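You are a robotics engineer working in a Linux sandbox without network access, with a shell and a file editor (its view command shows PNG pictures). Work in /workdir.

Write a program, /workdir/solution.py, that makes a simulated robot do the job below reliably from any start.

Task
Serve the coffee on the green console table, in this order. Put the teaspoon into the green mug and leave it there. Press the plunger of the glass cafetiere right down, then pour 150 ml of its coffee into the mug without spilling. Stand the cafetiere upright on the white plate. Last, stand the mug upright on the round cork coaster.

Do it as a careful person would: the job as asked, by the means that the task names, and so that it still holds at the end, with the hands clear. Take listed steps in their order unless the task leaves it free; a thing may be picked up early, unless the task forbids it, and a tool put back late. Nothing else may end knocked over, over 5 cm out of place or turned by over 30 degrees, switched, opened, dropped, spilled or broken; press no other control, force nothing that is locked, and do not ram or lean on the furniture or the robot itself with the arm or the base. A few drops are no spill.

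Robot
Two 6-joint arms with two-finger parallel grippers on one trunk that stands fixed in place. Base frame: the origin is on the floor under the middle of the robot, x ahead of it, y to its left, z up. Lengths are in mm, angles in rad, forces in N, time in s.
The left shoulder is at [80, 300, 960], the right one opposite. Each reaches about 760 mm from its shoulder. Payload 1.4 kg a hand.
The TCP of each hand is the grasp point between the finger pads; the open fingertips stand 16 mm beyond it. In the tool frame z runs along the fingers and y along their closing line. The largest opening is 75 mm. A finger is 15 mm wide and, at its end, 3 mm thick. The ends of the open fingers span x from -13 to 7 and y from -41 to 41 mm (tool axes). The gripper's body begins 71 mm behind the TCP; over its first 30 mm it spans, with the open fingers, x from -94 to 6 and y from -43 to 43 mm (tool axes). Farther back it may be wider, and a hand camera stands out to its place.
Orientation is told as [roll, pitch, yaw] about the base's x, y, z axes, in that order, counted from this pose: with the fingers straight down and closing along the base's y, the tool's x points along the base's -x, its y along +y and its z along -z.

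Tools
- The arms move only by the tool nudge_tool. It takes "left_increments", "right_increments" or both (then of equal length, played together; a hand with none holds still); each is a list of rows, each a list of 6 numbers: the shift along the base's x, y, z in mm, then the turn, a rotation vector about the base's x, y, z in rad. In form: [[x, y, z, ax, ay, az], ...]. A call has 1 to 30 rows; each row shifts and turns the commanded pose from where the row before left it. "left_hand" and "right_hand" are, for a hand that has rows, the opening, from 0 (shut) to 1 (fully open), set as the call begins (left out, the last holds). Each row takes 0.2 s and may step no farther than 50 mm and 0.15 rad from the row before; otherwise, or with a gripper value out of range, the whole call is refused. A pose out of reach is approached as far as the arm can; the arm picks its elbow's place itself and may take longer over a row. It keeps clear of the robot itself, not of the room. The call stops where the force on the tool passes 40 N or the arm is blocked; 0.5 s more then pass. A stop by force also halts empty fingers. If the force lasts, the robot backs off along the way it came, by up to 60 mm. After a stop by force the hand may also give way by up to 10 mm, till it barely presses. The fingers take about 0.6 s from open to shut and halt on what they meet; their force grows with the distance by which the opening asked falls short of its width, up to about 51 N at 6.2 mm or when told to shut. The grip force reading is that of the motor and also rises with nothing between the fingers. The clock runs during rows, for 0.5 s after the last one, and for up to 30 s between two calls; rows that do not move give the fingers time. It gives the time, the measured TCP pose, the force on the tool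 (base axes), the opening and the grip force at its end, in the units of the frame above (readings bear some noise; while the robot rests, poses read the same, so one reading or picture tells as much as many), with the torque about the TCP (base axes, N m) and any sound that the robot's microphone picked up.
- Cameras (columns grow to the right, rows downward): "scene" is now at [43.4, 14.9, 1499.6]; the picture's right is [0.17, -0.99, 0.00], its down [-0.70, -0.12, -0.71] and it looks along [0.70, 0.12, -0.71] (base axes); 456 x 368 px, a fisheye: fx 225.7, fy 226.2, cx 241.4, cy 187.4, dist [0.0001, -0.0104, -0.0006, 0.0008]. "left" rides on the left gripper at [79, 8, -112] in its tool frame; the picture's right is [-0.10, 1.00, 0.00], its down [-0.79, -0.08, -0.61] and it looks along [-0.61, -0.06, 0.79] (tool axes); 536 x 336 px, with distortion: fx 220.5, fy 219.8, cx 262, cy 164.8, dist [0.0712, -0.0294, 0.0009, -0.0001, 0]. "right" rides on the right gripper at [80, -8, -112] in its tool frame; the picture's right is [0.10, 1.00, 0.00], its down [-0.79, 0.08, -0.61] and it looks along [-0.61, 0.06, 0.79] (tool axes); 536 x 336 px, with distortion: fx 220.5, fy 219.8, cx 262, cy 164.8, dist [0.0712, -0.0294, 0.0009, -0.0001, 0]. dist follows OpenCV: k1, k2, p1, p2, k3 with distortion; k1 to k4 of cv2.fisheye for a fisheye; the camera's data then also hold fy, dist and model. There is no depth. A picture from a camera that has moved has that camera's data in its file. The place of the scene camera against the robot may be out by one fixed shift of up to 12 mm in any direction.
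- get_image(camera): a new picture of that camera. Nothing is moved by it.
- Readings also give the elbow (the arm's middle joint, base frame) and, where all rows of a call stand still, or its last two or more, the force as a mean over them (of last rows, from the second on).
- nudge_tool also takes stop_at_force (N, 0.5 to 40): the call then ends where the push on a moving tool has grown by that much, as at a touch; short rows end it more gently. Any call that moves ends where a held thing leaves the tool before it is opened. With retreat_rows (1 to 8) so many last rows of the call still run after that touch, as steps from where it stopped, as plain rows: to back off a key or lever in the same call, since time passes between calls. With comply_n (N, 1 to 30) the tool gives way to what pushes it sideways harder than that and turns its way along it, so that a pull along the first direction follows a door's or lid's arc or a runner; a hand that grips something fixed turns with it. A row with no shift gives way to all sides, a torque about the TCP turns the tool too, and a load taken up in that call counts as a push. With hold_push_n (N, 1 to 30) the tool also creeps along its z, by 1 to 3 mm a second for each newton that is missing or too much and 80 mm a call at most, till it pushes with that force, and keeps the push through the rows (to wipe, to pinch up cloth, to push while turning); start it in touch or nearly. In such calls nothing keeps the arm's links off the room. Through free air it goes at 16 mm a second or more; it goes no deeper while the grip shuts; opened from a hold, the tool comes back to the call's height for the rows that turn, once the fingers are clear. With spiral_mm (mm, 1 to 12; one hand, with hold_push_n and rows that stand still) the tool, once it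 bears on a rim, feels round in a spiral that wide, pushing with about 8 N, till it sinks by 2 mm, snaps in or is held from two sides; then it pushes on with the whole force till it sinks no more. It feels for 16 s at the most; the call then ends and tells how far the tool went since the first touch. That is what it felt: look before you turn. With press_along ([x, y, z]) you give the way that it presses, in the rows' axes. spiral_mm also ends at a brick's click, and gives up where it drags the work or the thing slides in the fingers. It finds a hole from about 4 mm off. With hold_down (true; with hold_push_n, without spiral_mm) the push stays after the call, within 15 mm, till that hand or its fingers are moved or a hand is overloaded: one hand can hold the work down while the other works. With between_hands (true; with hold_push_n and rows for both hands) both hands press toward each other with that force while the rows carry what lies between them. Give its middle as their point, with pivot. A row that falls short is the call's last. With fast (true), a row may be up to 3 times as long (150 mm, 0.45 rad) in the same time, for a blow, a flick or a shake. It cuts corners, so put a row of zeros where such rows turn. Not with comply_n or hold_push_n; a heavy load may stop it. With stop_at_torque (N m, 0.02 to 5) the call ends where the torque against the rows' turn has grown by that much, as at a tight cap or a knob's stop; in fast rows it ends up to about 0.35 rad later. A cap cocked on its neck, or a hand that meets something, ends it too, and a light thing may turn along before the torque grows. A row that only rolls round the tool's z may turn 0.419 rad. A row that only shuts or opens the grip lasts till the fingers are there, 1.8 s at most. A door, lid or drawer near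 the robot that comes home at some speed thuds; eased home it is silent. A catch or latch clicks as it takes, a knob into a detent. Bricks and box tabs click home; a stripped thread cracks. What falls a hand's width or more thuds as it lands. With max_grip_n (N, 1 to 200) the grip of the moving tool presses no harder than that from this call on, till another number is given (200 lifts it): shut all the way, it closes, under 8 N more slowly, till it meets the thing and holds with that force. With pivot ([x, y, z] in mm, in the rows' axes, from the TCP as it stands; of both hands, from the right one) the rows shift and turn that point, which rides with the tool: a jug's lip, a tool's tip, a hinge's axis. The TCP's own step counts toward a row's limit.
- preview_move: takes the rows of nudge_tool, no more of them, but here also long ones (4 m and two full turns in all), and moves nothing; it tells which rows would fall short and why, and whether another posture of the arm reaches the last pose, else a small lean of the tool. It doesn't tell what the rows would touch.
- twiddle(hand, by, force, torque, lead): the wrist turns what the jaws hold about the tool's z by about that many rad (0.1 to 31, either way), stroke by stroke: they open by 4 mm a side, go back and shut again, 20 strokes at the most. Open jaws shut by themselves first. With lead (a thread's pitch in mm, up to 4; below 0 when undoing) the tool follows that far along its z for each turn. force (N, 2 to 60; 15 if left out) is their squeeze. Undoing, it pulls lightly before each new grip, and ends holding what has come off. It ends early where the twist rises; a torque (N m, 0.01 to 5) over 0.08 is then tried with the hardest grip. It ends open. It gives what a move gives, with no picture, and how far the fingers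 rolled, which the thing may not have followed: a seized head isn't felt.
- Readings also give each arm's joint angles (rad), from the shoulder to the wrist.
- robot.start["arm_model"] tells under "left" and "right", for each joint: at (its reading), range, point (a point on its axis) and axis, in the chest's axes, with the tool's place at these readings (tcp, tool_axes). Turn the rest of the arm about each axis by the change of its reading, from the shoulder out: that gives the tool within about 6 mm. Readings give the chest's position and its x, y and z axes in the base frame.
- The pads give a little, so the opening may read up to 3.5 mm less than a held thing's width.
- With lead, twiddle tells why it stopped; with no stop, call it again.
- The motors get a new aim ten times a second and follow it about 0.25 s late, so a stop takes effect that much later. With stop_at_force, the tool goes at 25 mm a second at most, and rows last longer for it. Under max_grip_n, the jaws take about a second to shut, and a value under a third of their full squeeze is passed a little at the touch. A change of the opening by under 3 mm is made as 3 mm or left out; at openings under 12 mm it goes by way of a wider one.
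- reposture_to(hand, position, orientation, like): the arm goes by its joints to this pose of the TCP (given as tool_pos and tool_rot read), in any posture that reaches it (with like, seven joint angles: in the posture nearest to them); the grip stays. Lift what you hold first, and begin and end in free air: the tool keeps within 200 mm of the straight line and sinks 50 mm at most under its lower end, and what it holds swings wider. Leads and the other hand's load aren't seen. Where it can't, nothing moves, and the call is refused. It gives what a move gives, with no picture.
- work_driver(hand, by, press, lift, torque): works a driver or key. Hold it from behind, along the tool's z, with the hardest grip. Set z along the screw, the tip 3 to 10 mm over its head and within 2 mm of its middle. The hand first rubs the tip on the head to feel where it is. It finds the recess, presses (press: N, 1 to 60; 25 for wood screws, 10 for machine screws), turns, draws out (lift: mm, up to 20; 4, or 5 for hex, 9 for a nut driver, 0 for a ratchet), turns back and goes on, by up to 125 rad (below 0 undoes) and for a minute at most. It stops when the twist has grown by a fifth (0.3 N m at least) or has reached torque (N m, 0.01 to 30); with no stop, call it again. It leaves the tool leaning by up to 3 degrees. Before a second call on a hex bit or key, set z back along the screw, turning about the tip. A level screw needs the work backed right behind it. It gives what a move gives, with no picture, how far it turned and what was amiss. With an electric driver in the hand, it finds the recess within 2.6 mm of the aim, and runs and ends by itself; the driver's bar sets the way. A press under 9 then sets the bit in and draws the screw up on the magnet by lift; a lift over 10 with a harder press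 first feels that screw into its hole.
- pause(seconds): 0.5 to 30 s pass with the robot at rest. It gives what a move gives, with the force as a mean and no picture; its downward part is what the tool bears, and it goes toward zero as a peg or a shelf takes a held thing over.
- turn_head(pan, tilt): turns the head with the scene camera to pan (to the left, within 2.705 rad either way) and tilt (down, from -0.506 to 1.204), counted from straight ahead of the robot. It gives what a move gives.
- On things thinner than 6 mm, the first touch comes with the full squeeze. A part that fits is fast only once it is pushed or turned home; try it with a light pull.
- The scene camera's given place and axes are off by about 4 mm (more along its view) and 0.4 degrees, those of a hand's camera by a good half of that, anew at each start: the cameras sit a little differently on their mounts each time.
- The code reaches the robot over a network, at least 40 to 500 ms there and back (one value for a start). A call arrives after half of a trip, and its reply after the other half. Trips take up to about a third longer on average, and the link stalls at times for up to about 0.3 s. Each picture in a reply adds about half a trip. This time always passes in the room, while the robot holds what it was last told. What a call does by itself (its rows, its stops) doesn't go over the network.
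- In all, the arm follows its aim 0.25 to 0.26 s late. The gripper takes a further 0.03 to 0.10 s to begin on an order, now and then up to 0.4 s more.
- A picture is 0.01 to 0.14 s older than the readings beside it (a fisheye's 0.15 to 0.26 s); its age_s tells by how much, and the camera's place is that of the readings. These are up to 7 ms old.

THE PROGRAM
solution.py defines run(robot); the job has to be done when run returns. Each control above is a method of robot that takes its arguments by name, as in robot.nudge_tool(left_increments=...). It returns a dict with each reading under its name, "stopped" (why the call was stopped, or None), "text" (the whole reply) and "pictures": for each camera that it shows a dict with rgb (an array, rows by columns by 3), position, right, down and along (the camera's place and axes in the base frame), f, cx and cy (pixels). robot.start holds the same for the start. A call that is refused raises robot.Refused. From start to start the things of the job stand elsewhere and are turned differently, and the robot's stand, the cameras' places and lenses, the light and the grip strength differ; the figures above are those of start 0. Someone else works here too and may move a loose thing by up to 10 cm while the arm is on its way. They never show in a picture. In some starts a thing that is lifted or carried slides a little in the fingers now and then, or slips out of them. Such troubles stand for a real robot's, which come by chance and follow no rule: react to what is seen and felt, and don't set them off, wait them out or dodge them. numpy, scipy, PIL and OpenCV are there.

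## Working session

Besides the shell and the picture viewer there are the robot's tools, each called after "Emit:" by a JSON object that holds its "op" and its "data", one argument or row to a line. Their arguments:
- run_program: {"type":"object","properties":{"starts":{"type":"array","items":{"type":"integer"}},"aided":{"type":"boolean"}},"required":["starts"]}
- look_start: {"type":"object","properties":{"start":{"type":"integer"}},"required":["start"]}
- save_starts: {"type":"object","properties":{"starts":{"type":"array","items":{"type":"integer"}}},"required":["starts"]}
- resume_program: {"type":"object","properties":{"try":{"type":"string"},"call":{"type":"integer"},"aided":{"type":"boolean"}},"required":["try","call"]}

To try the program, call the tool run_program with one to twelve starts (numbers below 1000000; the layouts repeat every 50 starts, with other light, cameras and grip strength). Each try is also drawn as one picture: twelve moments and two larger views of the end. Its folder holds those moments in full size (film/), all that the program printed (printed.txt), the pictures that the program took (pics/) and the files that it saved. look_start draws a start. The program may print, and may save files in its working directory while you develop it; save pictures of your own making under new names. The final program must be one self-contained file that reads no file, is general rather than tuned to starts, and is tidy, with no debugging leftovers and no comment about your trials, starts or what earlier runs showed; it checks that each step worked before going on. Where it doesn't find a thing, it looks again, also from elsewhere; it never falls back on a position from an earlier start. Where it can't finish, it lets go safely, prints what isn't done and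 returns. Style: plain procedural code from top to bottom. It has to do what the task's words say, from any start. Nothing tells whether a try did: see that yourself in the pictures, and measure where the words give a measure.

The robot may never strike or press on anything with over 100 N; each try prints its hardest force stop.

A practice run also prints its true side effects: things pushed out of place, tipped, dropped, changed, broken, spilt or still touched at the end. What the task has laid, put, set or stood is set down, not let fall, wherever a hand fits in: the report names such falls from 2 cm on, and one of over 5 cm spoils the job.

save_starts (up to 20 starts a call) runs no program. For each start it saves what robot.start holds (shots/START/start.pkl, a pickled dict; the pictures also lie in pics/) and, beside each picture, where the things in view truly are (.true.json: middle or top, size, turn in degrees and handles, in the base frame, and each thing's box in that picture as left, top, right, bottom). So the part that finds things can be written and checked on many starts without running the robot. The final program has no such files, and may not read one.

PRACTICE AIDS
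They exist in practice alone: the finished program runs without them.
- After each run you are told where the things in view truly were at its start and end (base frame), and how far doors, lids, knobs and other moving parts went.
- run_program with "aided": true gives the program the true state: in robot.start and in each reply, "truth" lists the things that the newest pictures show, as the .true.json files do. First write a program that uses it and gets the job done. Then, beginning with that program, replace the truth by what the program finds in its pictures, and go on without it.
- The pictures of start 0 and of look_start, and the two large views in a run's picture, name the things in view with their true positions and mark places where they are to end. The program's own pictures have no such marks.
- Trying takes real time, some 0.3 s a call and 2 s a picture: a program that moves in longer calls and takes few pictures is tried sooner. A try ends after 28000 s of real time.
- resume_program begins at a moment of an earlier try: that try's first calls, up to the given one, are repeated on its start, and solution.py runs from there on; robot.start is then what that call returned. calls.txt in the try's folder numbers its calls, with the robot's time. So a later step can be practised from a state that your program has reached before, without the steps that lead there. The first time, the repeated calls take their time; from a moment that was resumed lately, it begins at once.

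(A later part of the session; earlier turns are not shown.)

```bash
cd /workdir; cat src/p1.py src/p2.py
```

```text
"""Serve coffee: spoon into the mug, press the plunger, pour 150 ml, cafetiere onto the plate, mug onto the coaster.

Lengths are in mm and angles in rad. A pose is a pair (position, rotation matrix) in the base frame.
"""
from itertools import product
from types import SimpleNamespace

import cv2
import numpy as np
from scipy.ndimage import map_coordinates
from scipy.spatial.transform import Rotation

DEG = np.pi / 180
EX, EY, UP = np.eye(3)
TABLE = 912.0
SIDE = {"left": 1.0, "right": -1.0}


# ---------------------------------------------------------------- geometry

def length(v):
    return np.linalg.norm(v, axis=-1)


def unit(v):
    return v / (length(v)[..., None] + 1e-9)


def ramp(x, zero, one):
    return np.clip((x - zero) / (one - zero), 0, 1)


def wrap(angle):
    return (angle + np.pi) % (2 * np.pi) - np.pi


def toward(angle):
    """Level unit vectors with these bearings."""
    return np.stack([np.cos(angle), np.sin(angle), np.zeros_like(angle)], -1)


def bearing(v):
    return np.arctan2(v[..., 1], v[..., 0])


def spin(vector):
    """Rotation matrix of a rotation vector."""
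    return cv2.Rodrigues(np.asarray(vector, float))[0]


def turn_between(a, b):
    return Rotation.from_matrix(b @ a.T).as_rotvec()


def yawed(points, angle):
    """Points turned about the vertical; the angles broadcast against them."""
    c, s = np.cos(angle), np.sin(angle)
    x, y, z = np.moveaxis(points, -1, 0)
    return np.stack(np.broadcast_arrays(c * x - s * y, s * x + c * y, z), -1)


def aim(heading, pitch, roll=0.0):
    """Tool axes for fingers that point along a bearing, pitched down from level; unrolled, the camera is below."""
    return spin(UP * heading) @ spin(EY * (np.pi / 2 + pitch)) @ spin(UP * roll)


def compose(a, b):
    return a[0] + a[1] @ b[0], a[1] @ b[1]


def inverse(a):
    return -a[0] @ a[1], a[1].T


def shifted(pose, shift):
    return pose[0] + shift, pose[1]


def line(a, b, step=30.0, turn=0.12):
    """Poses on the straight way from a (left out) to b."""
    w = turn_between(a[1], b[1])
    n = int(max(1, np.ceil(length(b[0] - a[0]) / step), np.ceil(length(w) / turn)))
    return [(a[0] + (b[0] - a[0]) * t, spin(w * t) @ a[1]) for t in np.arange(1, n + 1) / n]


# ---------------------------------------------------------------- the arms

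UPPER_ARM, FOREARM, WRIST_LINK, ELBOW_BEND = 264.0, 252.3, 74.0, 0.2401
WRIST_TO_TCP = np.array([44.0, 0.0, 166.3])
JOINT_LOW = np.array([-1.7, -1.4, 0.75, -1.5, -1.5, -2.0])
JOINT_HIGH = np.array([1.7, 1.6, 2.9, 1.5, 1.5, 2.0])
LEEWAY = np.array([0.1, 0.1, 0.35, 0.03, 0.03, 0.05])         # of the commands beyond that range
STIFFNESS = np.array([80.0, 80.0, 80.0, 10.0, 10.0, 10.0])      # N m per rad
FRICTION = np.array([0.25, 0.45, 0.55, 0.5, 0.4, 0.35]) * DEG    # by how much a moving joint trails,
LOAD_FRICTION = 0.08                                             # and its share of what a load bends it


def shoulder(hand):
    return np.array([60.0, 300.0 * SIDE[hand], 960.0])


def skeleton(hand, q):
    """A point on each joint's axis, the axes, and the tool pose."""
    ahead, across = toward(q[0]), toward(q[0] + np.pi / 2)
    slopes = np.array([q[1], q[1] + q[2] - ELBOW_BEND, q[1] + q[2] + q[3]])
    links = np.outer(np.sin(slopes), ahead) + np.outer(np.cos(slopes), UP)
    points = shoulder(hand) + np.cumsum([0 * UP, 20 * ahead, UPPER_ARM * links[0], FOREARM * links[1],
                                         WRIST_LINK * links[2], 0 * UP], 0)
    wrist = spin(UP * q[0]) @ spin(EY * slopes[2])
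    tool = wrist @ spin(EX * q[4]) @ spin(UP * q[5])
    axes = np.array([UP, across, across, across, wrist[:, 0], tool[:, 2]])
    return points, axes, (points[5] + tool @ WRIST_TO_TCP, tool)


def tool_pose(hand, q):
    return skeleton(hand, q)[2]


def joints_for(hand, pose):
    """Joint angles for a tool pose; out of reach, the elbow comes out straight, which is beyond its range."""
    wrist = pose[0] - pose[1] @ WRIST_TO_TCP - shoulder(hand)
    swing = bearing(wrist)
    m = spin(-UP * swing) @ pose[1]
    slope = np.arctan2(m[0, 2], m[2, 2]) % (2 * np.pi)
    out = np.hypot(wrist[0], wrist[1]) - 20 - WRIST_LINK * np.sin(slope)
    up = wrist[2] - WRIST_LINK * np.cos(slope)
    bend = np.arccos(np.clip((out ** 2 + up ** 2 - UPPER_ARM ** 2 - FOREARM ** 2) / (2 * UPPER_ARM * FOREARM), -1, 1))
    lift = np.arctan2(out, up) - np.arctan2(FOREARM * np.sin(bend), UPPER_ARM + FOREARM * np.cos(bend))
    return np.array([swing, lift, bend + ELBOW_BEND, slope - lift - bend - ELBOW_BEND,
                     -np.arcsin(np.clip(m[1, 2], -1, 1)), np.arctan2(m[1, 0], m[1, 1])])


def joint_margin(q):
    return min(np.min(q - JOINT_LOW), np.min(JOINT_HIGH - q))


def read_pose(reading, hand):
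    rotation = Rotation.from_euler("xyz", reading[hand + "_tool_rot"]).as_matrix() @ np.diag([-1.0, 1.0, -1.0])
    return np.array(reading[hand + "_tool_pos"], float), rotation


def sag(hand, q, weight, centre):
    """How far the command must lead each joint to bear a weight (N) at a point of the tool frame."""
    points, axes, (tcp, tool) = skeleton(hand, q)
    return weight * np.cross(axes, tcp + tool @ centre - points)[:, 2] / 1000 / STIFFNESS


def hand_balls(gap):
    """Balls (x, y, z, radius) in the tool frame that cover the fingers, the gripper and its camera."""
    finger = [(1, 2, 11, 5), (-1, 4, -2, 8), (-5, 7, -18, 12), (-8, 12, -38, 15), (-12, 16, -56, 19),
              (-28, 7, -22, 10), (-44, 10, -42, 15), (-50, 14, -58, 18), (-78, 10, -60, 15)]
    fingers = [(x, side * (gap / 2 + y), z, r) for side in (-1, 1) for x, y, z, r in finger]
    body = [(x, y, -86, 22) for x in (-14, -44, -74) for y in (-28, 0, 28)]
    return np.array(fingers + body + [(-44, 0, -125, 34), (20, 0, -125, 14), (50, 0, -125, 12), (84, 0, -124, 19)])


def arm_balls(hand, q, gap):
    """Balls (x, y, z, radius) in the base frame that cover an arm, from the fingertips to the shoulder."""
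    points, axes, (tcp, tool) = skeleton(hand, q)
    balls = hand_balls(gap)
    balls[:, :3] = tcp + balls[:, :3] @ tool.T
    slope = q[1] + q[2] + np.pi / 2
    crook = points[2] - 60 * (toward(q[0]) * np.sin(slope) + UP * np.cos(slope))
    links = [(points[4] - 60 * axes[4], points[4], 3, 40), (points[4], points[3], 3, 42),
             (points[3], crook, 7, 42), (crook, points[2], 2, 55), (points[2], points[1], 6, 45)]
    return np.vstack([balls] + [np.c_[np.linspace(a, b, n), np.full(n, r)] for a, b, n, r in links])


# ---------------------------------------------------------------- outlines of the things
# A thing's frame has its origin on the table; x points to the handle of the mug or the cafetiere, and along the
# spoon to the tip of its bowl. An outline is a table with a row for each edge point: place, tangent, the side from
# which it can be seen, distance from that place to the silhouette, the shade inside, and whether yaw leaves it alone.

GREEN, WHITE, CORK, STEEL, BLACK, DARK, WOOD = range(7)
KNOB_UP, KNOB_DOWN = 327.0, 209.0
BODY = {"mug": (43.0, 100.0), "pot": (47.0, 185.0)}     # radius and height of what hides other things
MUG_WALL = np.array([(33, 2), (38, 15), (41, 35), (42.5, 60), (43, 98)])
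MUG_HANDLE = [(48, 86), (60, 85), (72, 78), (77, 62), (75, 45), (65, 32), (48, 28)]
POT_HANDLE = [(55, 137), (80, 138), (90, 134), (95, 122), (95, 55), (92, 45), (84, 39), (55, 30)]
SPOON_STEM = np.array([(-116, 1.5, 4.5), (-92, 2, 4.5), (-68, 6, 3.5), (-48, 11, 2.8), (-30, 13, 2.5)])


def resample(points, n):
    points = np.array(points, float)
    along = np.r_[0, np.cumsum(length(np.diff(points, axis=0)))]
    return np.stack([np.interp(np.linspace(0, along[-1], n), along, column) for column in points.T], 1)


def upright(profile):
    """Points (x, z) of a profile as points of the plane y = 0."""
    return np.outer(profile[:, 0], EX) + np.outer(profile[:, 1], UP)


def edge(points, shade, radius=0.0, facing=0.0, is_round=False, tangent=None):
    """Outline rows for a curve that runs anticlockwise round its shade, as the viewer sees it."""
    rows = np.zeros((len(points), 12))
    rows[:, :3], rows[:, 6:9], rows[:, 9], rows[:, 10], rows[:, 11] = points, facing, radius, shade, is_round
    rows[:, 3:6] = unit(np.gradient(points, axis=0)) if tangent is None else tangent
    return rows


def tube(points, shade, radius, **kind):
    tangent = unit(np.gradient(points, axis=0))
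    return np.vstack([edge(points, shade, radius, tangent=side * tangent, **kind) for side in (1, -1)])


def circle(radius, height, shade, n, outward=0.0, sense=1):
    """A level circle, seen from outside (outward 1), from across the middle (-1) or from anywhere (0)."""
    spokes = toward(np.arange(n) * 2 * np.pi / n)
    return edge(radius * spokes + height * UP, shade, facing=outward * spokes, is_round=True,
                tangent=sense * np.cross(UP, spokes))


def knob_outline(height):
    angles = np.arange(8) * np.pi / 4
    return np.vstack([edge(np.tile(height * UP, (8, 1)), BLACK, 12.0, is_round=True,
                           tangent=np.outer(np.cos(angles), UP) + np.outer(np.sin(angles), across))
                      for across in (EX, EY)])


def mug_outline():
    wall = resample(MUG_WALL, 12)[1:]
    return np.vstack([tube(wall[:, 1:] * UP, GREEN, wall[:, 0], is_round=True), circle(33, 1, GREEN, 20, 1),
                      circle(41, 100, GREEN, 32, 1, -1), tube(upright(resample(MUG_HANDLE, 12)), GREEN, 5.0)])


def pot_outline(knob):
    parts = [knob_outline(knob), circle(49, 178, STEEL, 16, -1), tube(upright(resample(POT_HANDLE, 22)), DARK, 5.7),
             tube(np.outer([168, 174, 180], UP), STEEL, 49.0, is_round=True)]
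    for middle in np.arange(4) * np.pi / 2:         # the coffee shows between the four steel straps
        spokes = toward(middle + np.linspace(-30, 30, 5) * DEG)
        parts.append(edge(45 * spokes + 24 * UP, BLACK, facing=spokes, is_round=True))
        for side in (-1, 1):
            spoke = toward(middle + side * 38 * DEG)
            parts.append(edge(46 * spoke + np.outer([30, 38, 46, 54], UP), BLACK, facing=spoke, tangent=side * UP))
    return np.vstack(parts)


def spoon_outline():
    stem = resample(SPOON_STEM, 12)
    bowl = toward(np.linspace(-145, 145, 13) * DEG) * [21, 14, 0] + 8 * UP
    end = edge(np.array([(-118, 2, 1.5), (-118, 0, 1.5), (-118, -2, 1.5)]), STEEL)
    return np.vstack([tube(upright(stem), STEEL, stem[:, 2]), edge(bowl, STEEL, is_round=True), end])


def outline(s, name):
    if name == "pot":
        return pot_outline(s.knob)
    return {"mug": mug_outline, "spoon": spoon_outline, "plate": lambda: circle(99, 19, WHITE, 40),
            "coaster": lambda: circle(50, 3, CORK, 28)}[name]()


def behind_cylinder(points, eye, radius, height):
    """Whether an upright cylinder at the origin stands between points and the eye."""
    ray = eye - points
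    t = np.clip(-np.sum(points[..., :2] * ray[..., :2], -1) / np.sum(ray[..., :2] ** 2, -1), 0, 1)
    nearest = points + t[..., None] * ray
    depth = np.sqrt(np.maximum(radius ** 2 - np.sum(nearest[..., :2] ** 2, -1), 0))
    return (t > 0) & (depth > 0) & (nearest[..., 2] - depth * ray[..., 2] / length(ray[..., :2]) < height)


def silhouette(rows, eye, name):
    """Edge points of an outline as seen from the eye (in the thing's frame), their outward normals, and which show."""
    sight = eye - rows[:, :3]
    tangent, radius = rows[:, 3:6], rows[:, 9:10]
    square = sight - tangent * np.sum(sight * tangent, -1, keepdims=True)
    near = np.clip(radius / length(square)[..., None], 0, 0.95)
    normal = unit(np.cross(tangent, sight)) * np.sqrt(1 - near ** 2) + unit(square) * near
    points = rows[:, :3] + radius * normal
    shows = np.sum(unit(sight) * rows[:, 6:9], -1) >= 0.25 * length(rows[:, 6:9])
    if name in BODY:
        sticks_out = length(rows[:, :2]) > BODY[name][0] + 4
        shows &= ~(sticks_out & behind_cylinder(points, eye, *BODY[name]))
    return points, normal, shows


# ---------------------------------------------------------------- pictures
# One Kalman filter holds what is uncertain: the joints' offsets, the cameras' mounts and the places of the things.

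SLOT = {"left": slice(0, 6), "right": slice(6, 12), "left camera": slice(12, 18), "right camera": slice(18, 24),
        "scene camera": slice(24, 30), "mug": slice(30, 33), "pot": slice(33, 36), "spoon": slice(36, 39),
        "plate": slice(39, 42), "coaster": slice(42, 45)}
THINGS = ("mug", "pot", "plate", "coaster", "spoon")
SPREAD = np.r_[[2 * DEG] * 12, ([1.5] * 3 + [0.2 * DEG] * 3) * 2, [7.0] * 3, [0.3 * DEG] * 3,
               [6.0, 6.0, 8 * DEG] * 5]
DRIFT = np.r_[[0.2 * DEG] * 12, [0.0] * 12, [0.5] * 3, [0.0] * 3, [0.4, 0.4, 0.5 * DEG] * 5]     # from picture to picture
ENOUGH_SUPPORT = {"mug": 0.3, "pot": 0.17, "plate": 0.4, "coaster": 0.25, "spoon": 0.3}


def forget(s, name, spread=None):
    """Make a part of the estimate uncertain again."""
    slot = SLOT[name]
    s.cov[slot, :] = s.cov[:, slot] = 0
    s.cov[slot, slot] = np.diag(np.square(SPREAD[slot] if spread is None else spread))


def place(s, name):
    return np.r_[s.x[SLOT[name]][:2], s.base[name]]


def yaw(s, name):
    return wrap(s.x[SLOT[name]][2])


def true_joints(s, hand):
    return joints_for(hand, read_pose(s.reading, hand)) + s.x[SLOT[hand]]


def camera_as_read(picture):
    return np.array(picture["position"], float), np.array([picture[k] for k in ("right", "down", "along")], float).T


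def camera_pose(view, x):
    mount = x[SLOT[view.name + " camera"]]
    if view.name == "scene":
        return view.mount[0] + mount[:3], spin(mount[3:]) @ view.mount[1]
    tool = tool_pose(view.name, view.joints + x[SLOT[view.name]])
    return compose(tool, (view.mount[0] + mount[:3], spin(mount[3:]) @ view.mount[1]))


def project(view, camera, points):
    """Pixels of points; those that the lens cannot show land far outside the picture."""
    x, y, z = np.moveaxis((points - camera[0]) @ camera[1], -1, 0)
    lens, k, r = view.picture, view.picture["dist"], np.hypot(x, y) + 1e-9
    angle = np.arctan2(r, z)
    if lens["model"] == "fisheye":
        scale = angle * np.polyval([k[3], k[2], k[1], k[0], 1], angle ** 2) / r
    else:
        t = np.tan(np.minimum(angle, 1.45))
        scale = t * np.polyval([k[4], k[1], k[0], 1], np.minimum(t * t, 2.4)) / r
    return np.stack([lens["cx"] + lens["f"] * x * scale, lens["cy"] + lens["fy"] * y * scale], -1)


def shade_maps(rgb):
    """How much each pixel looks like each shade, after balancing the picture on its bright grey parts."""
    image = cv2.GaussianBlur(np.float32(rgb), (0, 0), 0.7)
    pixels = image[::4, ::4].reshape(-1, 3)
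    grey = pixels[(pixels.max(1) < 1.6 * pixels.min(1)) & (pixels.max(1) < 245) & (pixels.min(1) > 70)]
    white = np.median(grey[grey[:, 1] >= np.median(grey[:, 1])], 0) if len(grey) > 200 else [162, 150, 142]
    r, g, b = np.moveaxis(image / np.float32(white), -1, 0)
    red, yellow, bright = (r - g) / (r + g + 0.07), (g - b) / (g + b + 0.07), np.maximum(r, g)
    green = ramp(yellow - red, 0.08, 0.36)
    return np.stack([green, ramp(b, 0.35, 1.2), ramp(g, 0.38, 0.58) * ramp(yellow, 0.04, 0.12) * ramp(red, 0.0, 0.06),
                     ramp(red, 0.23, 0.05) * ramp(bright, 0.1, 0.3) * (1 - green), ramp(bright, 0.7, 0.15) * (1 - green),
                     ramp(bright, 0.9, 0.3) * ramp(red, 0.25, 0.08) * (1 - green), ramp(red, 0.12, 0.19)])


def robot_mask(s, view):
    """The pixels that the robot itself covers."""
    camera, mask = camera_pose(view, s.x), np.zeros(view.picture["rgb"].shape[:2], np.uint8)
    ring = toward(np.arange(10) * np.pi / 5)
    for hand in SIDE:
        gap, shapes = s.reading[hand + "_finger_gap"], []
        if hand == view.name:
            shapes.append(np.array(list(product((8, -94), (-45, 45), (-70, -100)))))
            finger = np.array([(7, 0, 16), (7, 3, 16), (-5, 3, 16), (7, 7, -8), (7, 0, -70), (7, 12, -30),
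                               (-60, 0, -40), (-60, 14, -40), (7, 12, -70)]) + gap / 2 * EY
            root = np.array([(7, 12, -30), (7, 32, -58), (7, 32, -72), (7, 0, -72), (-50, 20, -50)]) + gap / 2 * EY
            shapes += [part * [1, side, 1] for part in (finger, root) for side in (-1, 1)]
            outlines = [project(view, view.mount, shape) for shape in shapes]
        else:
            balls = arm_balls(hand, true_joints(s, hand), gap)
            outlines = []
            for ball in balls[unit(balls[:, :3] - camera[0]) @ camera[1][:, 2] > 0.3]:
                sight = unit(ball[:3] - camera[0])
                across = unit(np.cross(sight, camera[1][:, 0]))
                outlines.append(project(view, camera, ball[:3] + (ball[3] + 6) * ring @ [across, np.cross(sight, across), sight]))
        for points in outlines:
            cv2.fillConvexPoly(mask, cv2.convexHull(np.int32(np.round(points))), 1)
    return cv2.dilate(mask, np.ones((7, 7), np.uint8)) > 0


def make_view(s, name, picture):
    view = SimpleNamespace(name=name, picture=picture, mount=camera_as_read(picture), shades=shade_maps(picture["rgb"]))
    if name != "scene":
        view.joints = joints_for(name, compose(view.mount, inverse(s.mount[name])))
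        view.mount = s.mount[name]
    view.shades[:, robot_mask(s, view)] = np.nan
    return view


def sample(view, shade, pixels):
    """Shade values at pixels; NaN outside the picture and on the robot."""
    where = np.broadcast_arrays(shade, pixels[..., 1], pixels[..., 0])
    return map_coordinates(view.shades, where, order=1, cval=np.nan)


def hidden_by_others(s, name, points, eye):
    hidden = np.zeros(points.shape[:-1], bool)
    for other in BODY:
        if other != name and other in s.known:
            hidden |= behind_cylinder(points - place(s, other), eye - place(s, other), *BODY[other])
    return hidden


def contrasts(s, view, name, rows, spots):
    """For each spot (x, y, yaw) and outline row: the shade inside less that outside; NaN where it cannot be seen."""
    camera = camera_pose(view, s.x)
    origin, angle = np.c_[spots[:, :2], np.full(len(spots), s.base[name])][:, None], spots[:, 2:]
    points, normal, shows = silhouette(rows, yawed(camera[0] - origin, -angle), name)
    points, normal = origin + yawed(points, angle), yawed(normal, angle)
    step = np.clip(length(points - camera[0]) / 160, 2.5, 5.0)[..., None]
    depth = np.where(rows[:, 9:10] > 0, np.minimum(step, rows[:, 9:10]), step)
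    inside, outside = (sample(view, rows[:, 10], project(view, camera, points + d * normal)) for d in (-depth, step))
    return np.where(shows & ~hidden_by_others(s, name, points, camera[0]), inside - outside, np.nan)


def scores(s, views, name, rows, spots):
    """The evidence for a thing at each spot: edges that show count for it, edges that are missing against it."""
    parts = np.array_split(spots, 1 + len(spots) // 2000)
    return sum(np.concatenate([np.nansum(contrasts(s, view, name, rows, part) - 0.15, 1) for part in parts])
               for view in views)


def support(s, views, name, spot):
    """The mean contrast of a thing's outline at a spot; it is low as well where little of it can be seen."""
    rows = outline(s, name)
    found = np.hstack([contrasts(s, view, name, rows, spot[None]) for view in views])
    return np.nansum(found) / max(np.isfinite(found).sum(), 0.25 * len(rows))


def search(s, views, name, middle, reach):
    """The best spot (x, y, yaw) for a thing within reach (along x and y) of a place."""
    rows = outline(s, name)
    xs, ys = (middle[i] + np.arange(-reach[i], reach[i] + 1, 5.0) for i in (0, 1))
    spots = np.array(list(product(xs, ys, [0.0])))
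    spots = spots[np.argsort(-scores(s, views, name, rows[rows[:, 11] > 0][::2], spots))[:60]]
    if not rows[:, 11].all():
        spots = (spots[:, None] + np.outer(np.arange(-180, 180, 5) * DEG, UP)).reshape(-1, 3)
    best = spots[np.argmax(scores(s, views, name, rows, spots))]
    spots = best + np.array(list(product([-2.0, 0, 2], [-2.0, 0, 2], np.arange(-4, 5, 2) * DEG)))
    return spots[np.argmax(scores(s, views, name, rows, spots))]


def find_edges(view, shade, pixels, normal, reach):
    """How far along its normal each edge point finds the sharpest fall of its shade, and how sharp that is."""
    offsets = np.arange(-reach - 2, reach + 2.01, 0.5)
    profile = sample(view, shade[:, None], pixels[:, None] + offsets[:, None] * normal[:, None])
    fall, offsets = np.nan_to_num(profile[:, :-6] - profile[:, 6:]), offsets[3:-3]
    best = np.argmax((fall * (1 - 0.3 * (offsets / (reach + 1)) ** 2))[:, 1:-1], 1) + 1
    before, peak, after = (fall[np.arange(len(best)), best + i] for i in (-1, 0, 1))
    between = np.clip((after - before) / np.maximum(2 * peak - before - after, 1e-3), -1, 1)
    return offsets[best] + 0.25 * between, np.clip(peak, 0, 1)


def expected_edges(s, view, names, x, root):
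    """Shades, pixels and normals of the things' edge points under estimate x, and the pixels' slopes along root."""
    eye, parts = camera_pose(view, x)[0], []
    for name in names:
        rows, spot = outline(s, name), x[SLOT[name]]
        origin = np.r_[spot[:2], s.base[name]]
        points, normal, shows = silhouette(rows, yawed(eye - origin, -spot[2]), name)
        shows &= ~hidden_by_others(s, name, origin + yawed(points, spot[2]), eye)
        parts.append(np.c_[points + origin[2] * UP, normal, rows[:, 3:6], rows[:, 10], np.full(len(rows), SLOT[name].start)][shows])
    table = np.vstack(parts)
    slot = table[:, 10].astype(int)

    def pixels_at(x, shift=0.0):
        origin = np.c_[x[slot], x[slot + 1], np.zeros(len(slot))]
        return project(view, camera_pose(view, x), origin + yawed(table[:, :3] + shift, x[slot + 2]))

    pixels = pixels_at(x)
    normal = unit(pixels_at(x, 0.2 * table[:, 6:9]) - pixels)[:, ::-1] * [1, -1]
    normal *= np.sign(np.sum((pixels_at(x, 0.2 * table[:, 3:6]) - pixels) * normal, 1))[:, None]
    slopes = np.stack([(pixels_at(x + 0.01 * column) - pixels) * 100 for column in root.T], -1)
    return table[:, 9], pixels, normal, slopes


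def rough_fit(view, shade, pixels, normal, slopes):
    """Try the three ways in which the estimate moves the picture most; gives the best step, in standard deviations."""
    inside = np.isfinite(sample(view, shade, pixels))
    if inside.sum() < 10:
        return np.zeros(slopes.shape[-1])
    _, size, ways = np.linalg.svd(slopes[inside].reshape(-1, slopes.shape[-1]), full_matrices=False)
    size = size[:3] / np.sqrt(inside.sum())
    steps = np.array(list(product(*(np.linspace(-2.8, 2.8, 1 + 2 * int(min(k, 12))) * (k >= 1) for k in size))))
    steps = steps[length(steps) < 3.3] @ ways[:3]
    moved = pixels + np.einsum("nij,kj->kni", slopes, steps)
    contrast = sample(view, shade, moved - 3 * normal) - sample(view, shade, moved + 3 * normal)
    return steps[np.argmax(np.nansum(contrast, 1) - 0.5 * length(steps) ** 2)]


def refine(s, view, names):
    """Fit the outlines of these things to a picture, and update the estimate with what it shows."""
    drift = DRIFT.copy()
    for hand in SIDE:
        drift[SLOT[hand]] *= hand == view.name
    root = np.linalg.cholesky(s.cov + np.diag(drift ** 2 + 1e-12))
    step = rough_fit(view, *expected_edges(s, view, names, s.x, root))
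    for reach in (8, 6, 4, 3, 2, 2):
        shade, pixels, normal, slopes = expected_edges(s, view, names, s.x + root @ step, root)
        miss, strength = find_edges(view, shade, pixels, normal, reach)
        slopes = np.einsum("ni,nij->nj", normal, slopes)
        miss = miss + slopes @ step
        for _ in range(5):
            weight = 0.5 * strength ** 2 / (1 + ((miss - slopes @ step) / (0.4 * reach + 0.4)) ** 2) ** 2
            information = slopes.T @ (slopes * weight[:, None]) + np.eye(len(step))
            step = np.linalg.solve(information, slopes.T @ (weight * miss))
    s.x, s.cov = s.x + root @ step, root @ np.linalg.inv(information) @ root.T
```

```bash
cd /workdir; cat src/p3.py src/p4.py src/collect.py; cat dv.py
```

```text
# ---------------------------------------------------------------- moving
# The joints are soft and read with an offset, so each command is the wanted pose plus leads for the offsets, the
# friction, the load, and a trim that is learnt from where the arm comes to rest.

def true_pose(s, hand):
    return tool_pose(hand, true_joints(s, hand))


def finger_gap(s, hand):
    return s.reading[hand + "_finger_gap"]


def follow(s, hand, poses, weights=None, **options):
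    """Lead the tool through poses, bearing the given weight at each. Gives the reason if the arm was stopped."""
    arm, rows, anchor = s.arm[hand], [], true_joints(s, hand)
    for pose, weight in zip(poses, [arm.weight] * len(poses) if weights is None else weights):
        q = joints_for(hand, pose)
        moves = np.abs(q - anchor) > 0.12 * DEG
        arm.way, anchor = np.where(moves, np.sign(q - anchor), arm.way), np.where(moves, q, anchor)
        lead = sag(hand, q, weight, arm.centre)
        q = q - s.x[SLOT[hand]] + arm.trim + lead + (FRICTION + LOAD_FRICTION * np.abs(lead)) * arm.way
        for command in line(arm.command, tool_pose(hand, np.clip(q, JOINT_LOW - LEEWAY, JOINT_HIGH + LEEWAY)), 49, 0.149):
            rows.append(np.r_[command[0] - arm.command[0], turn_between(arm.command[1], command[1])].tolist())
            arm.command = command
        arm.goal, arm.weight = pose, weight
    for first in range(0, len(rows), 30):
        s.reading = s.robot.nudge_tool(**{hand + "_increments": rows[first:first + 30]}, **options)
        if s.reading["stopped"]:
            arm.command, arm.goal = read_pose(s.reading, hand), true_pose(s, hand)
            arm.trim, arm.way = np.zeros(6), np.zeros(6)
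            return s.reading["stopped"]
    return None


def slide(s, hand, goal, step=20.0, turn=0.1, **options):
    """Move the tool straight to a pose."""
    return follow(s, hand, line(s.arm[hand].goal, goal, step, turn), **options)


def pose_error(s, hand):
    """How far the tool is from its goal: mm, with a degree counting as two."""
    now, goal = true_pose(s, hand), s.arm[hand].goal
    return max(length(now[0] - goal[0]), 2 * length(turn_between(now[1], goal[1])) / DEG)


def settle(s, hand, tolerance=2.0, tries=3):
    """Trim the command until the tool, free of contact, rests at its goal."""
    arm = s.arm[hand]
    for _ in range(tries):
        if pose_error(s, hand) < tolerance:
            break
        arm.trim = arm.trim + 0.8 * np.clip(joints_for(hand, arm.goal) - true_joints(s, hand), -0.05, 0.05)
        follow(s, hand, [arm.goal])


def set_fingers(s, hand, gap):
    """Open the fingers to a gap in mm, or shut them with 0, and give the gap that they reach."""
    s.reading = s.robot.nudge_tool(**{hand + "_increments": [[0.0] * 6] * 3, hand + "_hand": gap / 75.0})
    return finger_gap(s, hand)


def cylinders(name, spot, knob=KNOB_UP):
    """Upright cylinders (x, y, radius, top) that cover a thing standing at a spot (x, y, yaw)."""
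    parts = {"mug": [(0, 43, 100), (55, 10, 92), (74, 10, 88)], "plate": [(0, 100, 20)], "coaster": [(0, 50, 6)],
             "pot": [(0, 52, 192), (0, 13, knob + 12), (62, 9, 144), (78, 9, 144), (93, 9, 142)], "spoon": []}[name]
    return [(*(spot[:2] + out * toward(spot[2])[:2]), radius, TABLE + top) for out, radius, top in parts]


def obstacles(s, ignore=()):
    found = [(0.0, 0.0, 110.0, 1600.0)]         # the robot's own trunk and head
    for name in sorted(s.known - set(ignore)):
        found += cylinders(name, s.x[SLOT[name]], s.knob)
    if s.spoon_in_mug and "mug" in s.known - set(ignore):
        found.append((*place(s, "mug")[:2], 60.0, TABLE + 135))
    return np.array(found)


def room_around(balls, solids):
    """The least distance from balls to upright cylinders."""
    sideways = length(balls[:, None, :2] - solids[:, :2]) - solids[:, 2]
    above = balls[:, None, 2] - solids[:, 3]
    distance = np.hypot(np.maximum(sideways, 0), np.maximum(above, 0)) + np.minimum(np.maximum(sideways, above), 0)
    return np.min(distance - balls[:, 3:])


def room_between(a, b):
    return np.min(length(a[:, None, :3] - b[:, :3]) - a[:, 3:] - b[:, 3])


def other_hand(hand):
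    return "right" if hand == "left" else "left"


def balls_now(s, hand):
    return arm_balls(hand, true_joints(s, hand), finger_gap(s, hand))


def clearance(s, hand, q, solids, other, gap=40.0):
    """The least room between an arm, with what it carries, and the table, the solids and the other arm."""
    tcp, tool = tool_pose(hand, q)
    carried = s.arm[hand].balls
    balls = np.vstack([arm_balls(hand, q, gap), np.c_[tcp + carried[:, :3] @ tool.T, carried[:, 3]]])
    over_table = balls[(balls[:, 0] + balls[:, 3] > 300) & (balls[:, 3] > 10)]      # the fingertips may touch it
    return min(room_around(balls, solids), room_between(balls, other),
               np.min(over_table[:, 2] - over_table[:, 3] - TABLE, initial=500))


def travel(s, hand, goal, gap=None):
    """Go to a pose through free air, by way of raised and drawn-in poses where the direct way is not clear."""
    solids, other = obstacles(s), balls_now(s, other_hand(hand))
    width = max(finger_gap(s, hand), gap or 0)

    def stopovers(pose):
        inward = unit((shoulder(hand) - pose[0]) * [1, 1, 0])
        found = [joints_for(hand, shifted(pose, back * inward + rise * UP))
                 for back, rise in ((0, 0), (0, 60), (60, 30), (50, 130), (130, 60), (130, 180), (220, 120))]
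        return found[:1] + [q for q in found[1:] if joint_margin(q) > 0]

    def between(a, b):
        change = np.abs(b - a)
        n = int(max(1, np.ceil(max(change[:3].sum() / 0.09, change[3:].sum() / 0.14))))
        return [a + (b - a) * t for t in np.arange(1, n + 1) / n]

    starts, ends = stopovers(true_pose(s, hand)), stopovers(goal)
    at_ends = [clearance(s, hand, q[0], solids, other, width) for q in (starts, ends)]
    best = (-np.inf, [])
    for a, b in sorted(product(range(len(starts)), range(len(ends))), key=sum):
        way = between(starts[0], starts[a]) * (a > 0) + between(starts[a], ends[b]) + between(ends[b], ends[0]) * (b > 0)
        steps = np.arange(1, len(way) + 1)
        wanted = np.minimum(45, np.minimum(at_ends[0] - 4 + 6 * steps, at_ends[1] - 4 + 6 * (len(way) - steps)))
        spare = min(clearance(s, hand, q, solids, other, width) - room for q, room in zip(way, wanted))
        if spare > best[0]:
            best = (spare, way)
        if spare > -3:
            break
    opening = {} if gap is None else {hand + "_hand": gap / 75.0}
    return follow(s, hand, [tool_pose(hand, q) for q in best[1]], **opening)


def rest_pose(hand):
    """Out of the scene camera's way, with the hand's camera facing the table."""
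    return np.array([310.0, 410.0 * SIDE[hand], 1100.0]), aim(-25 * DEG * SIDE[hand], 38 * DEG)


def peering_pose(hand):
    """Another place from which the hand's camera sees the table."""
    return np.array([320.0, 270.0 * SIDE[hand], 1170.0]), aim(-12 * DEG * SIDE[hand], 40 * DEG)


# ---------------------------------------------------------------- looking

def take(s, camera):
    return make_view(s, camera, s.robot.get_image(camera=camera)["pictures"][camera])


def locate(s, views, name):
    """Search the whole table for a thing."""
    spot = search(s, views, name, (540, 0), (220, 540))
    s.known.discard(name)
    if support(s, views, name, spot) > ENOUGH_SUPPORT[name]:
        s.x[SLOT[name]] = spot
        s.known.add(name)
        forget(s, name)


def has_gone(s, scene, name, share):
    """Whether the scene picture shows a thing's place, but only this share of the contrast that it had there."""
    found = contrasts(s, scene, name, outline(s, name), s.x[None, SLOT[name]])
    return np.isfinite(found).mean() > 0.25 and np.nanmean(found) < share * s.seen[name]


def survey(s, handled=()):
    """With both hands at rest, find the things that have been handled, have gone or are not known yet."""
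    wanted = [name for name in THINGS if not (name == "spoon" and s.spoon_in_mug)]
    s.known -= set(handled)
    for pan, pose_of in ((0.0, rest_pose), (0.25, peering_pose), (-0.25, rest_pose)):
        for hand in SIDE:
            if length(true_pose(s, hand)[0] - pose_of(hand)[0]) > 40:
                travel(s, hand, pose_of(hand), gap=0)
        if pan != s.pan:
            s.reading, s.pan = s.robot.turn_head(pan=pan, tilt=0.8), pan
        views = [take(s, camera) for camera in ("scene", "left", "right")]
        s.known -= {name for name in s.known if has_gone(s, views[0], name, 0.7)}
        lost = [name for name in wanted if name not in s.known]
        for name in lost:
            if name in ("mug", "plate", "coaster"):     # plain to see, so they can first set the cameras right
                locate(s, views[:1], name)
        for view in views:
            refine(s, view, sorted(s.known))
        for name in lost:
            if name in ("mug", "pot", "spoon") or name not in s.known:
                locate(s, views, name)
        for view in views:
            refine(s, view, sorted(s.known))
        s.scene = views[0]
        s.seen.update({name: support(s, views[:1], name, s.x[SLOT[name]]) for name in s.known})
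        if s.known.issuperset(wanted):
            break
    return s.known.issuperset(wanted)


def confirm(s, hand, name):
    """Measure a thing with the hand's camera. False if it, or another thing, is no longer where it was."""
    scene, view = take(s, "scene"), take(s, hand)
    if any(has_gone(s, scene, other, 0.35) for other in s.known):
        return False
    before = s.x, s.cov
    refine(s, view, sorted(s.known))
    if support(s, [view], name, s.x[SLOT[name]]) < ENOUGH_SUPPORT[name]:
        s.x, s.cov = before
        return False
    return True


def bare_table(s, middle, radius):
    """Whether the last survey showed bare wood round a place, as far as the things let it be seen."""
    camera = camera_pose(s.scene, s.x)
    points = np.r_[middle[:2], TABLE] + np.vstack([r * radius * toward(np.arange(12) * np.pi / 6) for r in (0.5, 1.0)])
    wood = sample(s.scene, WOOD, project(s.scene, camera, points))
    return np.mean(np.nan_to_num(wood) + hidden_by_others(s, None, points, camera[0]) > 0.5) > 0.85


def thing_pose(s, name):
    return place(s, name), spin(UP * yaw(s, name))


def ease(s, hand, poses, solids, gap, room=15.0):
    """1 if the arm takes all these poses with joint range and room to spare, falling to 0 where either runs out."""
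    joints = [joints_for(hand, pose) for pose in poses]
    spare = min(joint_margin(q) for q in joints) / 0.2
    if spare < 0:
        return spare
    other = arm_balls(other_hand(hand), joints_for(other_hand(hand), rest_pose(other_hand(hand))), 0)
    return min(1.0, spare, min(clearance(s, hand, q, solids, other, gap) for q in joints) / room)


def close_in(s, hand, name, grip, standoffs, gap):
    """Come up to a grip (in the thing's frame), measuring the thing from each standoff (a shift of that grip)."""
    for i, shift in enumerate(standoffs):
        pose = compose(thing_pose(s, name), shifted(grip, shift))
        stopped = slide(s, hand, pose) if i else travel(s, hand, pose, gap)
        if stopped or not confirm(s, hand, name):
            return False
    return True


# ---------------------------------------------------------------- the spoon

SPOON_GAP = 26.0
SPOON_TIP = np.array([22.0, 0.0, 9.0])


def spoon_grips(either_way):
    """(awkwardness, grip) for pinching the stem; for the mug, the bowl has to be on the camera's side."""
    for flip, slant, lean in product((0, 1) if either_way else (0,), range(-40, 41, 10), range(-24, 25, 6)):
        axes = spin(EX * lean * DEG) @ spin(EY * slant * DEG) @ spin(EX * np.pi) @ spin(UP * np.pi * flip)
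        pinch = (-86 + 0.8 * abs(lean)) * EX + 5 * abs(np.sin(slant * DEG)) * UP        # the stem arches up to the bowl
        yield (slant / 45) ** 2 + (lean / 16) ** 2, (pinch - axes @ [1, 0, 16], axes)


def spoon_standoff(grip):
    return 30 * grip[1][:, 0] - 35 * grip[1][:, 2] + 15 * UP


def spoon_picks(s, spot, hands, either_way):
    """The (hand, grip) pairs that can take the spoon at a spot, the handiest first."""
    solids, frame, found = obstacles(s), (np.r_[spot[:2], TABLE], spin(UP * spot[2])), []
    for hand, (awkwardness, grip) in product(hands, spoon_grips(either_way)):
        poses = [compose(frame, shifted(grip, shift)) for shift in (0 * UP, spoon_standoff(grip))]
        spare = ease(s, hand, poses, solids, SPOON_GAP)
        if spare > 0.15:
            found.append((awkwardness + 1 - spare, hand, grip))
    return [pick[1:] for pick in sorted(found, key=lambda pick: pick[0])]


def spoon_dip(s, hand, grip):
    """The tool pose that holds the spoon in the mug, bowl down and leaning away from the robot, and that lean."""
    mug, (tip, axis) = place(s, "mug"), (grip[1].T @ (SPOON_TIP - grip[0]), grip[1][0])
    solids, rim, best = obstacles(s, ["mug"]), np.array(cylinders("mug", s.x[SLOT["mug"]])), (np.inf, None)
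    natural = bearing(mug - shoulder(hand))
    for heading, pitch, roll in product(range(-45, 46, 15), range(-8, 57, 8), range(-30, 31, 10)):
        axes = aim(natural + heading * DEG, pitch * DEG, roll * DEG)
        tilt, lean = np.arccos(-(axes @ axis)[2]), bearing(-axes @ axis)
        cost = (lean / (35 * DEG)) ** 2 + (tilt / DEG - 18) ** 2 / 60 + (heading / 70) ** 2
        if not 10 * DEG < tilt < 24 * DEG or cost > best[0]:
            continue
        tcp, balls = mug - 10 * toward(lean) + 12 * UP - axes @ tip, hand_balls(SPOON_GAP)
        lift = max(0, 3 - room_around(np.c_[tcp + balls[:, :3] @ axes.T, balls[:, 3]], rim))
        pose = (tcp + lift * UP, axes)
        spare = ease(s, hand, [pose, shifted(pose, 115 * UP)], solids, SPOON_GAP)
        cost += (lift / 8) ** 2 + 2 * (1 - spare)
        if spare > 0.15 and lift < 12 and cost < best[0]:
            best = (cost, (pose, lean))
    return best[1]


def better_spoon_spot(s, hand, grip):
    """A spot where this grip can lay the spoon down, and where the left hand could take it best for the mug."""
    solids, now, best = obstacles(s), s.x[SLOT["spoon"]], (np.inf, None)
    upright_grip = min(spoon_grips(False), key=lambda entry: entry[0])[1]
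    for x, y in product(range(380, 560, 25), range(-100, 330, 35)):
        for angle in np.arange(-180, 180, 20) * DEG:
            frame = (np.array([x, y, TABLE]), spin(UP * angle))
            outlook = min(0.2, joint_margin(joints_for("left", compose(frame, shifted(upright_grip, 40 * UP)))))
            cost = length(frame[0][:2] - now[:2]) / 300 + abs(wrap(angle - now[2])) / 4 - 8 * outlook
            if cost > best[0]:
                continue
            along = frame[0] + np.outer([10, -30, -70, -110], frame[1][:, 0])
            poses = [compose(frame, shifted(grip, shift)) for shift in (0 * UP, spoon_standoff(grip))]
            if (ease(s, hand, poses, solids, SPOON_GAP) > 0.15 and room_around(np.c_[along, [45] * 4], solids) > 0
                    and all(bare_table(s, point, 25) for point in along)):
                best = (cost, frame)
    return best[1]


def pick_spoon(s, hand, grip):
    """Pinch the stem with the fingertips on the table and lift it a little. False if the spoon was not there."""
    if not close_in(s, hand, "spoon", grip, [spoon_standoff(grip)], SPOON_GAP):
        return False
    pose = compose(thing_pose(s, "spoon"), grip)
    slide(s, hand, shifted(pose, 16 * UP), 15)
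    settle(s, hand, 1.5)
    slide(s, hand, shifted(pose, -10 * UP), 5)
    set_fingers(s, hand, 0)
    slide(s, hand, shifted(pose, 30 * UP), 10)
    s.known.discard("spoon")
    along = np.outer([-110, -50, -25, 0], EX) + 7 * UP
    s.arm[hand].balls = np.c_[(along - grip[0]) @ grip[1], [8, 10, 10, 22]]
    return True


def drop_load(s, hand, gap):
    s.arm[hand].balls = np.zeros((0, 4))
    set_fingers(s, hand, gap)


def relay_spoon(s):
    """Lay the spoon down again where it is easier to take."""
    for hand, grip in spoon_picks(s, s.x[SLOT["spoon"]], SIDE, True)[:4]:
        frame = better_spoon_spot(s, hand, grip)
        if frame is not None:
            if pick_spoon(s, hand, grip):
                pose = compose(frame, grip)
                travel(s, hand, shifted(pose, 35 * UP))
                slide(s, hand, shifted(pose, -3 * UP), 8)
                drop_load(s, hand, SPOON_GAP)
                slide(s, hand, compose(frame, shifted(grip, spoon_standoff(grip))))
            return


def spoon_into_mug(s):
    """One attempt at standing the spoon in the mug, or at laying it so that the next attempt can."""
    for hand, grip in spoon_picks(s, s.x[SLOT["spoon"]], SIDE, False)[:12]:
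        if spoon_dip(s, hand, grip):
            break
    else:
        return relay_spoon(s)
    if not pick_spoon(s, hand, grip):
        return None
    pose, lean = spoon_dip(s, hand, grip)
    travel(s, hand, shifted(pose, 115 * UP))
    settle(s, hand)
    take(s, "scene"), take(s, hand)
    slide(s, hand, pose, 12)
    settle(s, hand)
    take(s, "scene"), take(s, hand)
    drop_load(s, hand, SPOON_GAP)
    s.spoon_in_mug, s.lean = True, lean
    slide(s, hand, shifted(pose, 25 * UP - 70 * pose[1][:, 2]), 12)
import pickle
def run(robot):
    st=robot.start
    s=SimpleNamespace(robot=robot,reading=st,x=np.zeros(51),cov=np.diag(SPREAD**2),known=set(),knob=KNOB_UP,spoon_in_mug=False)
    s.mount={h:compose(inverse(read_pose(st,h)),camera_as_read(st['pictures'][h])) for h in SIDE}
    s.arm={h:SimpleNamespace(command=read_pose(st,h),goal=read_pose(st,h),trim=np.zeros(6),way=np.zeros(6),weight=0.,centre=np.zeros(3),balls=np.zeros((0,4))) for h in SIDE}
    log=[];f=open('log.txt','w')
    def look(c):
        r=robot.get_image(camera=c);log.append((c,r['pictures'][c],{k:v for k,v in s.reading.items() if k!='pictures'}))
    def rep(h,why): print(h,why,(true_pose(s,h)[0]-s.arm[h].goal[0]).round(1),(turn_between(s.arm[h].goal[1],true_pose(s,h)[1])/DEG).round(1),s.reading['time'],file=f)
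    for h in SIDE:
        p=s.arm[h].goal[0]
        rep(h,slide(s,h,(np.array([p[0]-15,p[1],max(p[2],1020)]),aim(0,72*DEG)),30))
        rep(h,travel(s,h,rest_pose(h),0))
    s.reading=robot.turn_head(pan=0.,tilt=.8)
    for c in('scene','left','right'): look(c)
    for h in SIDE:
        rep(h,travel(s,h,(np.array([320,130*SIDE[h],1150.]),aim(5*DEG*SIDE[h],48*DEG,0))));settle(s,h);rep(h,'s');look(h);look('scene')
        rep(h,travel(s,h,(np.array([420,320*SIDE[h],1130.]),aim(-45*DEG*SIDE[h],40*DEG,0))));look(h)
        rep(h,travel(s,h,rest_pose(h),0))
    pickle.dump((log,st),open('log.pkl','wb'))
# offline helpers
import pickle,time,sys
for f in('p1','p2'): exec(open(f'/workdir/src/{f}.py').read())
from common import load
np.set_printoptions(precision=2,suppress=True,linewidth=170)
def state(st):
    s=SimpleNamespace(reading=st,x=np.zeros(45),cov=np.diag(SPREAD**2),known=set(),knob=KNOB_UP,base=dict.fromkeys(THINGS,TABLE),spoon_in_mug=False)
    s.mount={h:compose(inverse(read_pose(st,h)),camera_as_read(st['pictures'][h])) for h in SIDE};return s
def truth(T):
    o={}
    for k,n,d in(('mug','green mug',-20.5),('pot','cafetiere',-28),('spoon','teaspoon',48),('plate','side plate',0),('coaster','coaster',0)):
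        if n in T: t=T[n];a=t['yaw']*DEG;o[k]=np.r_[(np.array(t['centre'])+d*toward(a))[:2],a]
    return o
def draw(s,v,names,sc=2):
    im=cv2.resize(v.picture['rgb'][:,:,::-1],None,fx=sc,fy=sc,interpolation=cv2.INTER_CUBIC)
    cv2.drawContours(im,[np.int32(k*sc) for k in cv2.findContours(np.isnan(v.shades[0]).astype('u1'),0,1)[0]],-1,(255,128,0),1)
    if names:
      sh,px,n,_=expected_edges(s,v,names,s.x,np.zeros((45,1)));d,w=find_edges(v,sh,px,n,2)
      for a,b in zip(px,w): cv2.circle(im,tuple(np.clip((a+.5)*sc-.5,-9,2999).round().astype(int)),1,(0,255,255) if b>.25 else (255,0,255),-1)
    return im
def logs(i,run='020'):
    log,st=pickle.load(open(f'/workdir/runs/{run}_start{i}/log.pkl','rb'));return log,st,truth(load(i%50)[1])
for f in('p3','p4'): exec(open(f'/workdir/src/{f}.py').read())
def layout(i):
    st,T=load(i);s=state(st);tr=truth(T)
    s.arm={h:SimpleNamespace(command=None,goal=None,trim=np.zeros(6),way=np.zeros(6),weight=0.,centre=np.zeros(3),balls=np.zeros((0,4))) for h in SIDE}
    for k in THINGS: s.x[SLOT[k]]=tr[k];s.known.add(k)
    s.scene=make_view(s,'scene',st['pictures']['scene']);return s
```

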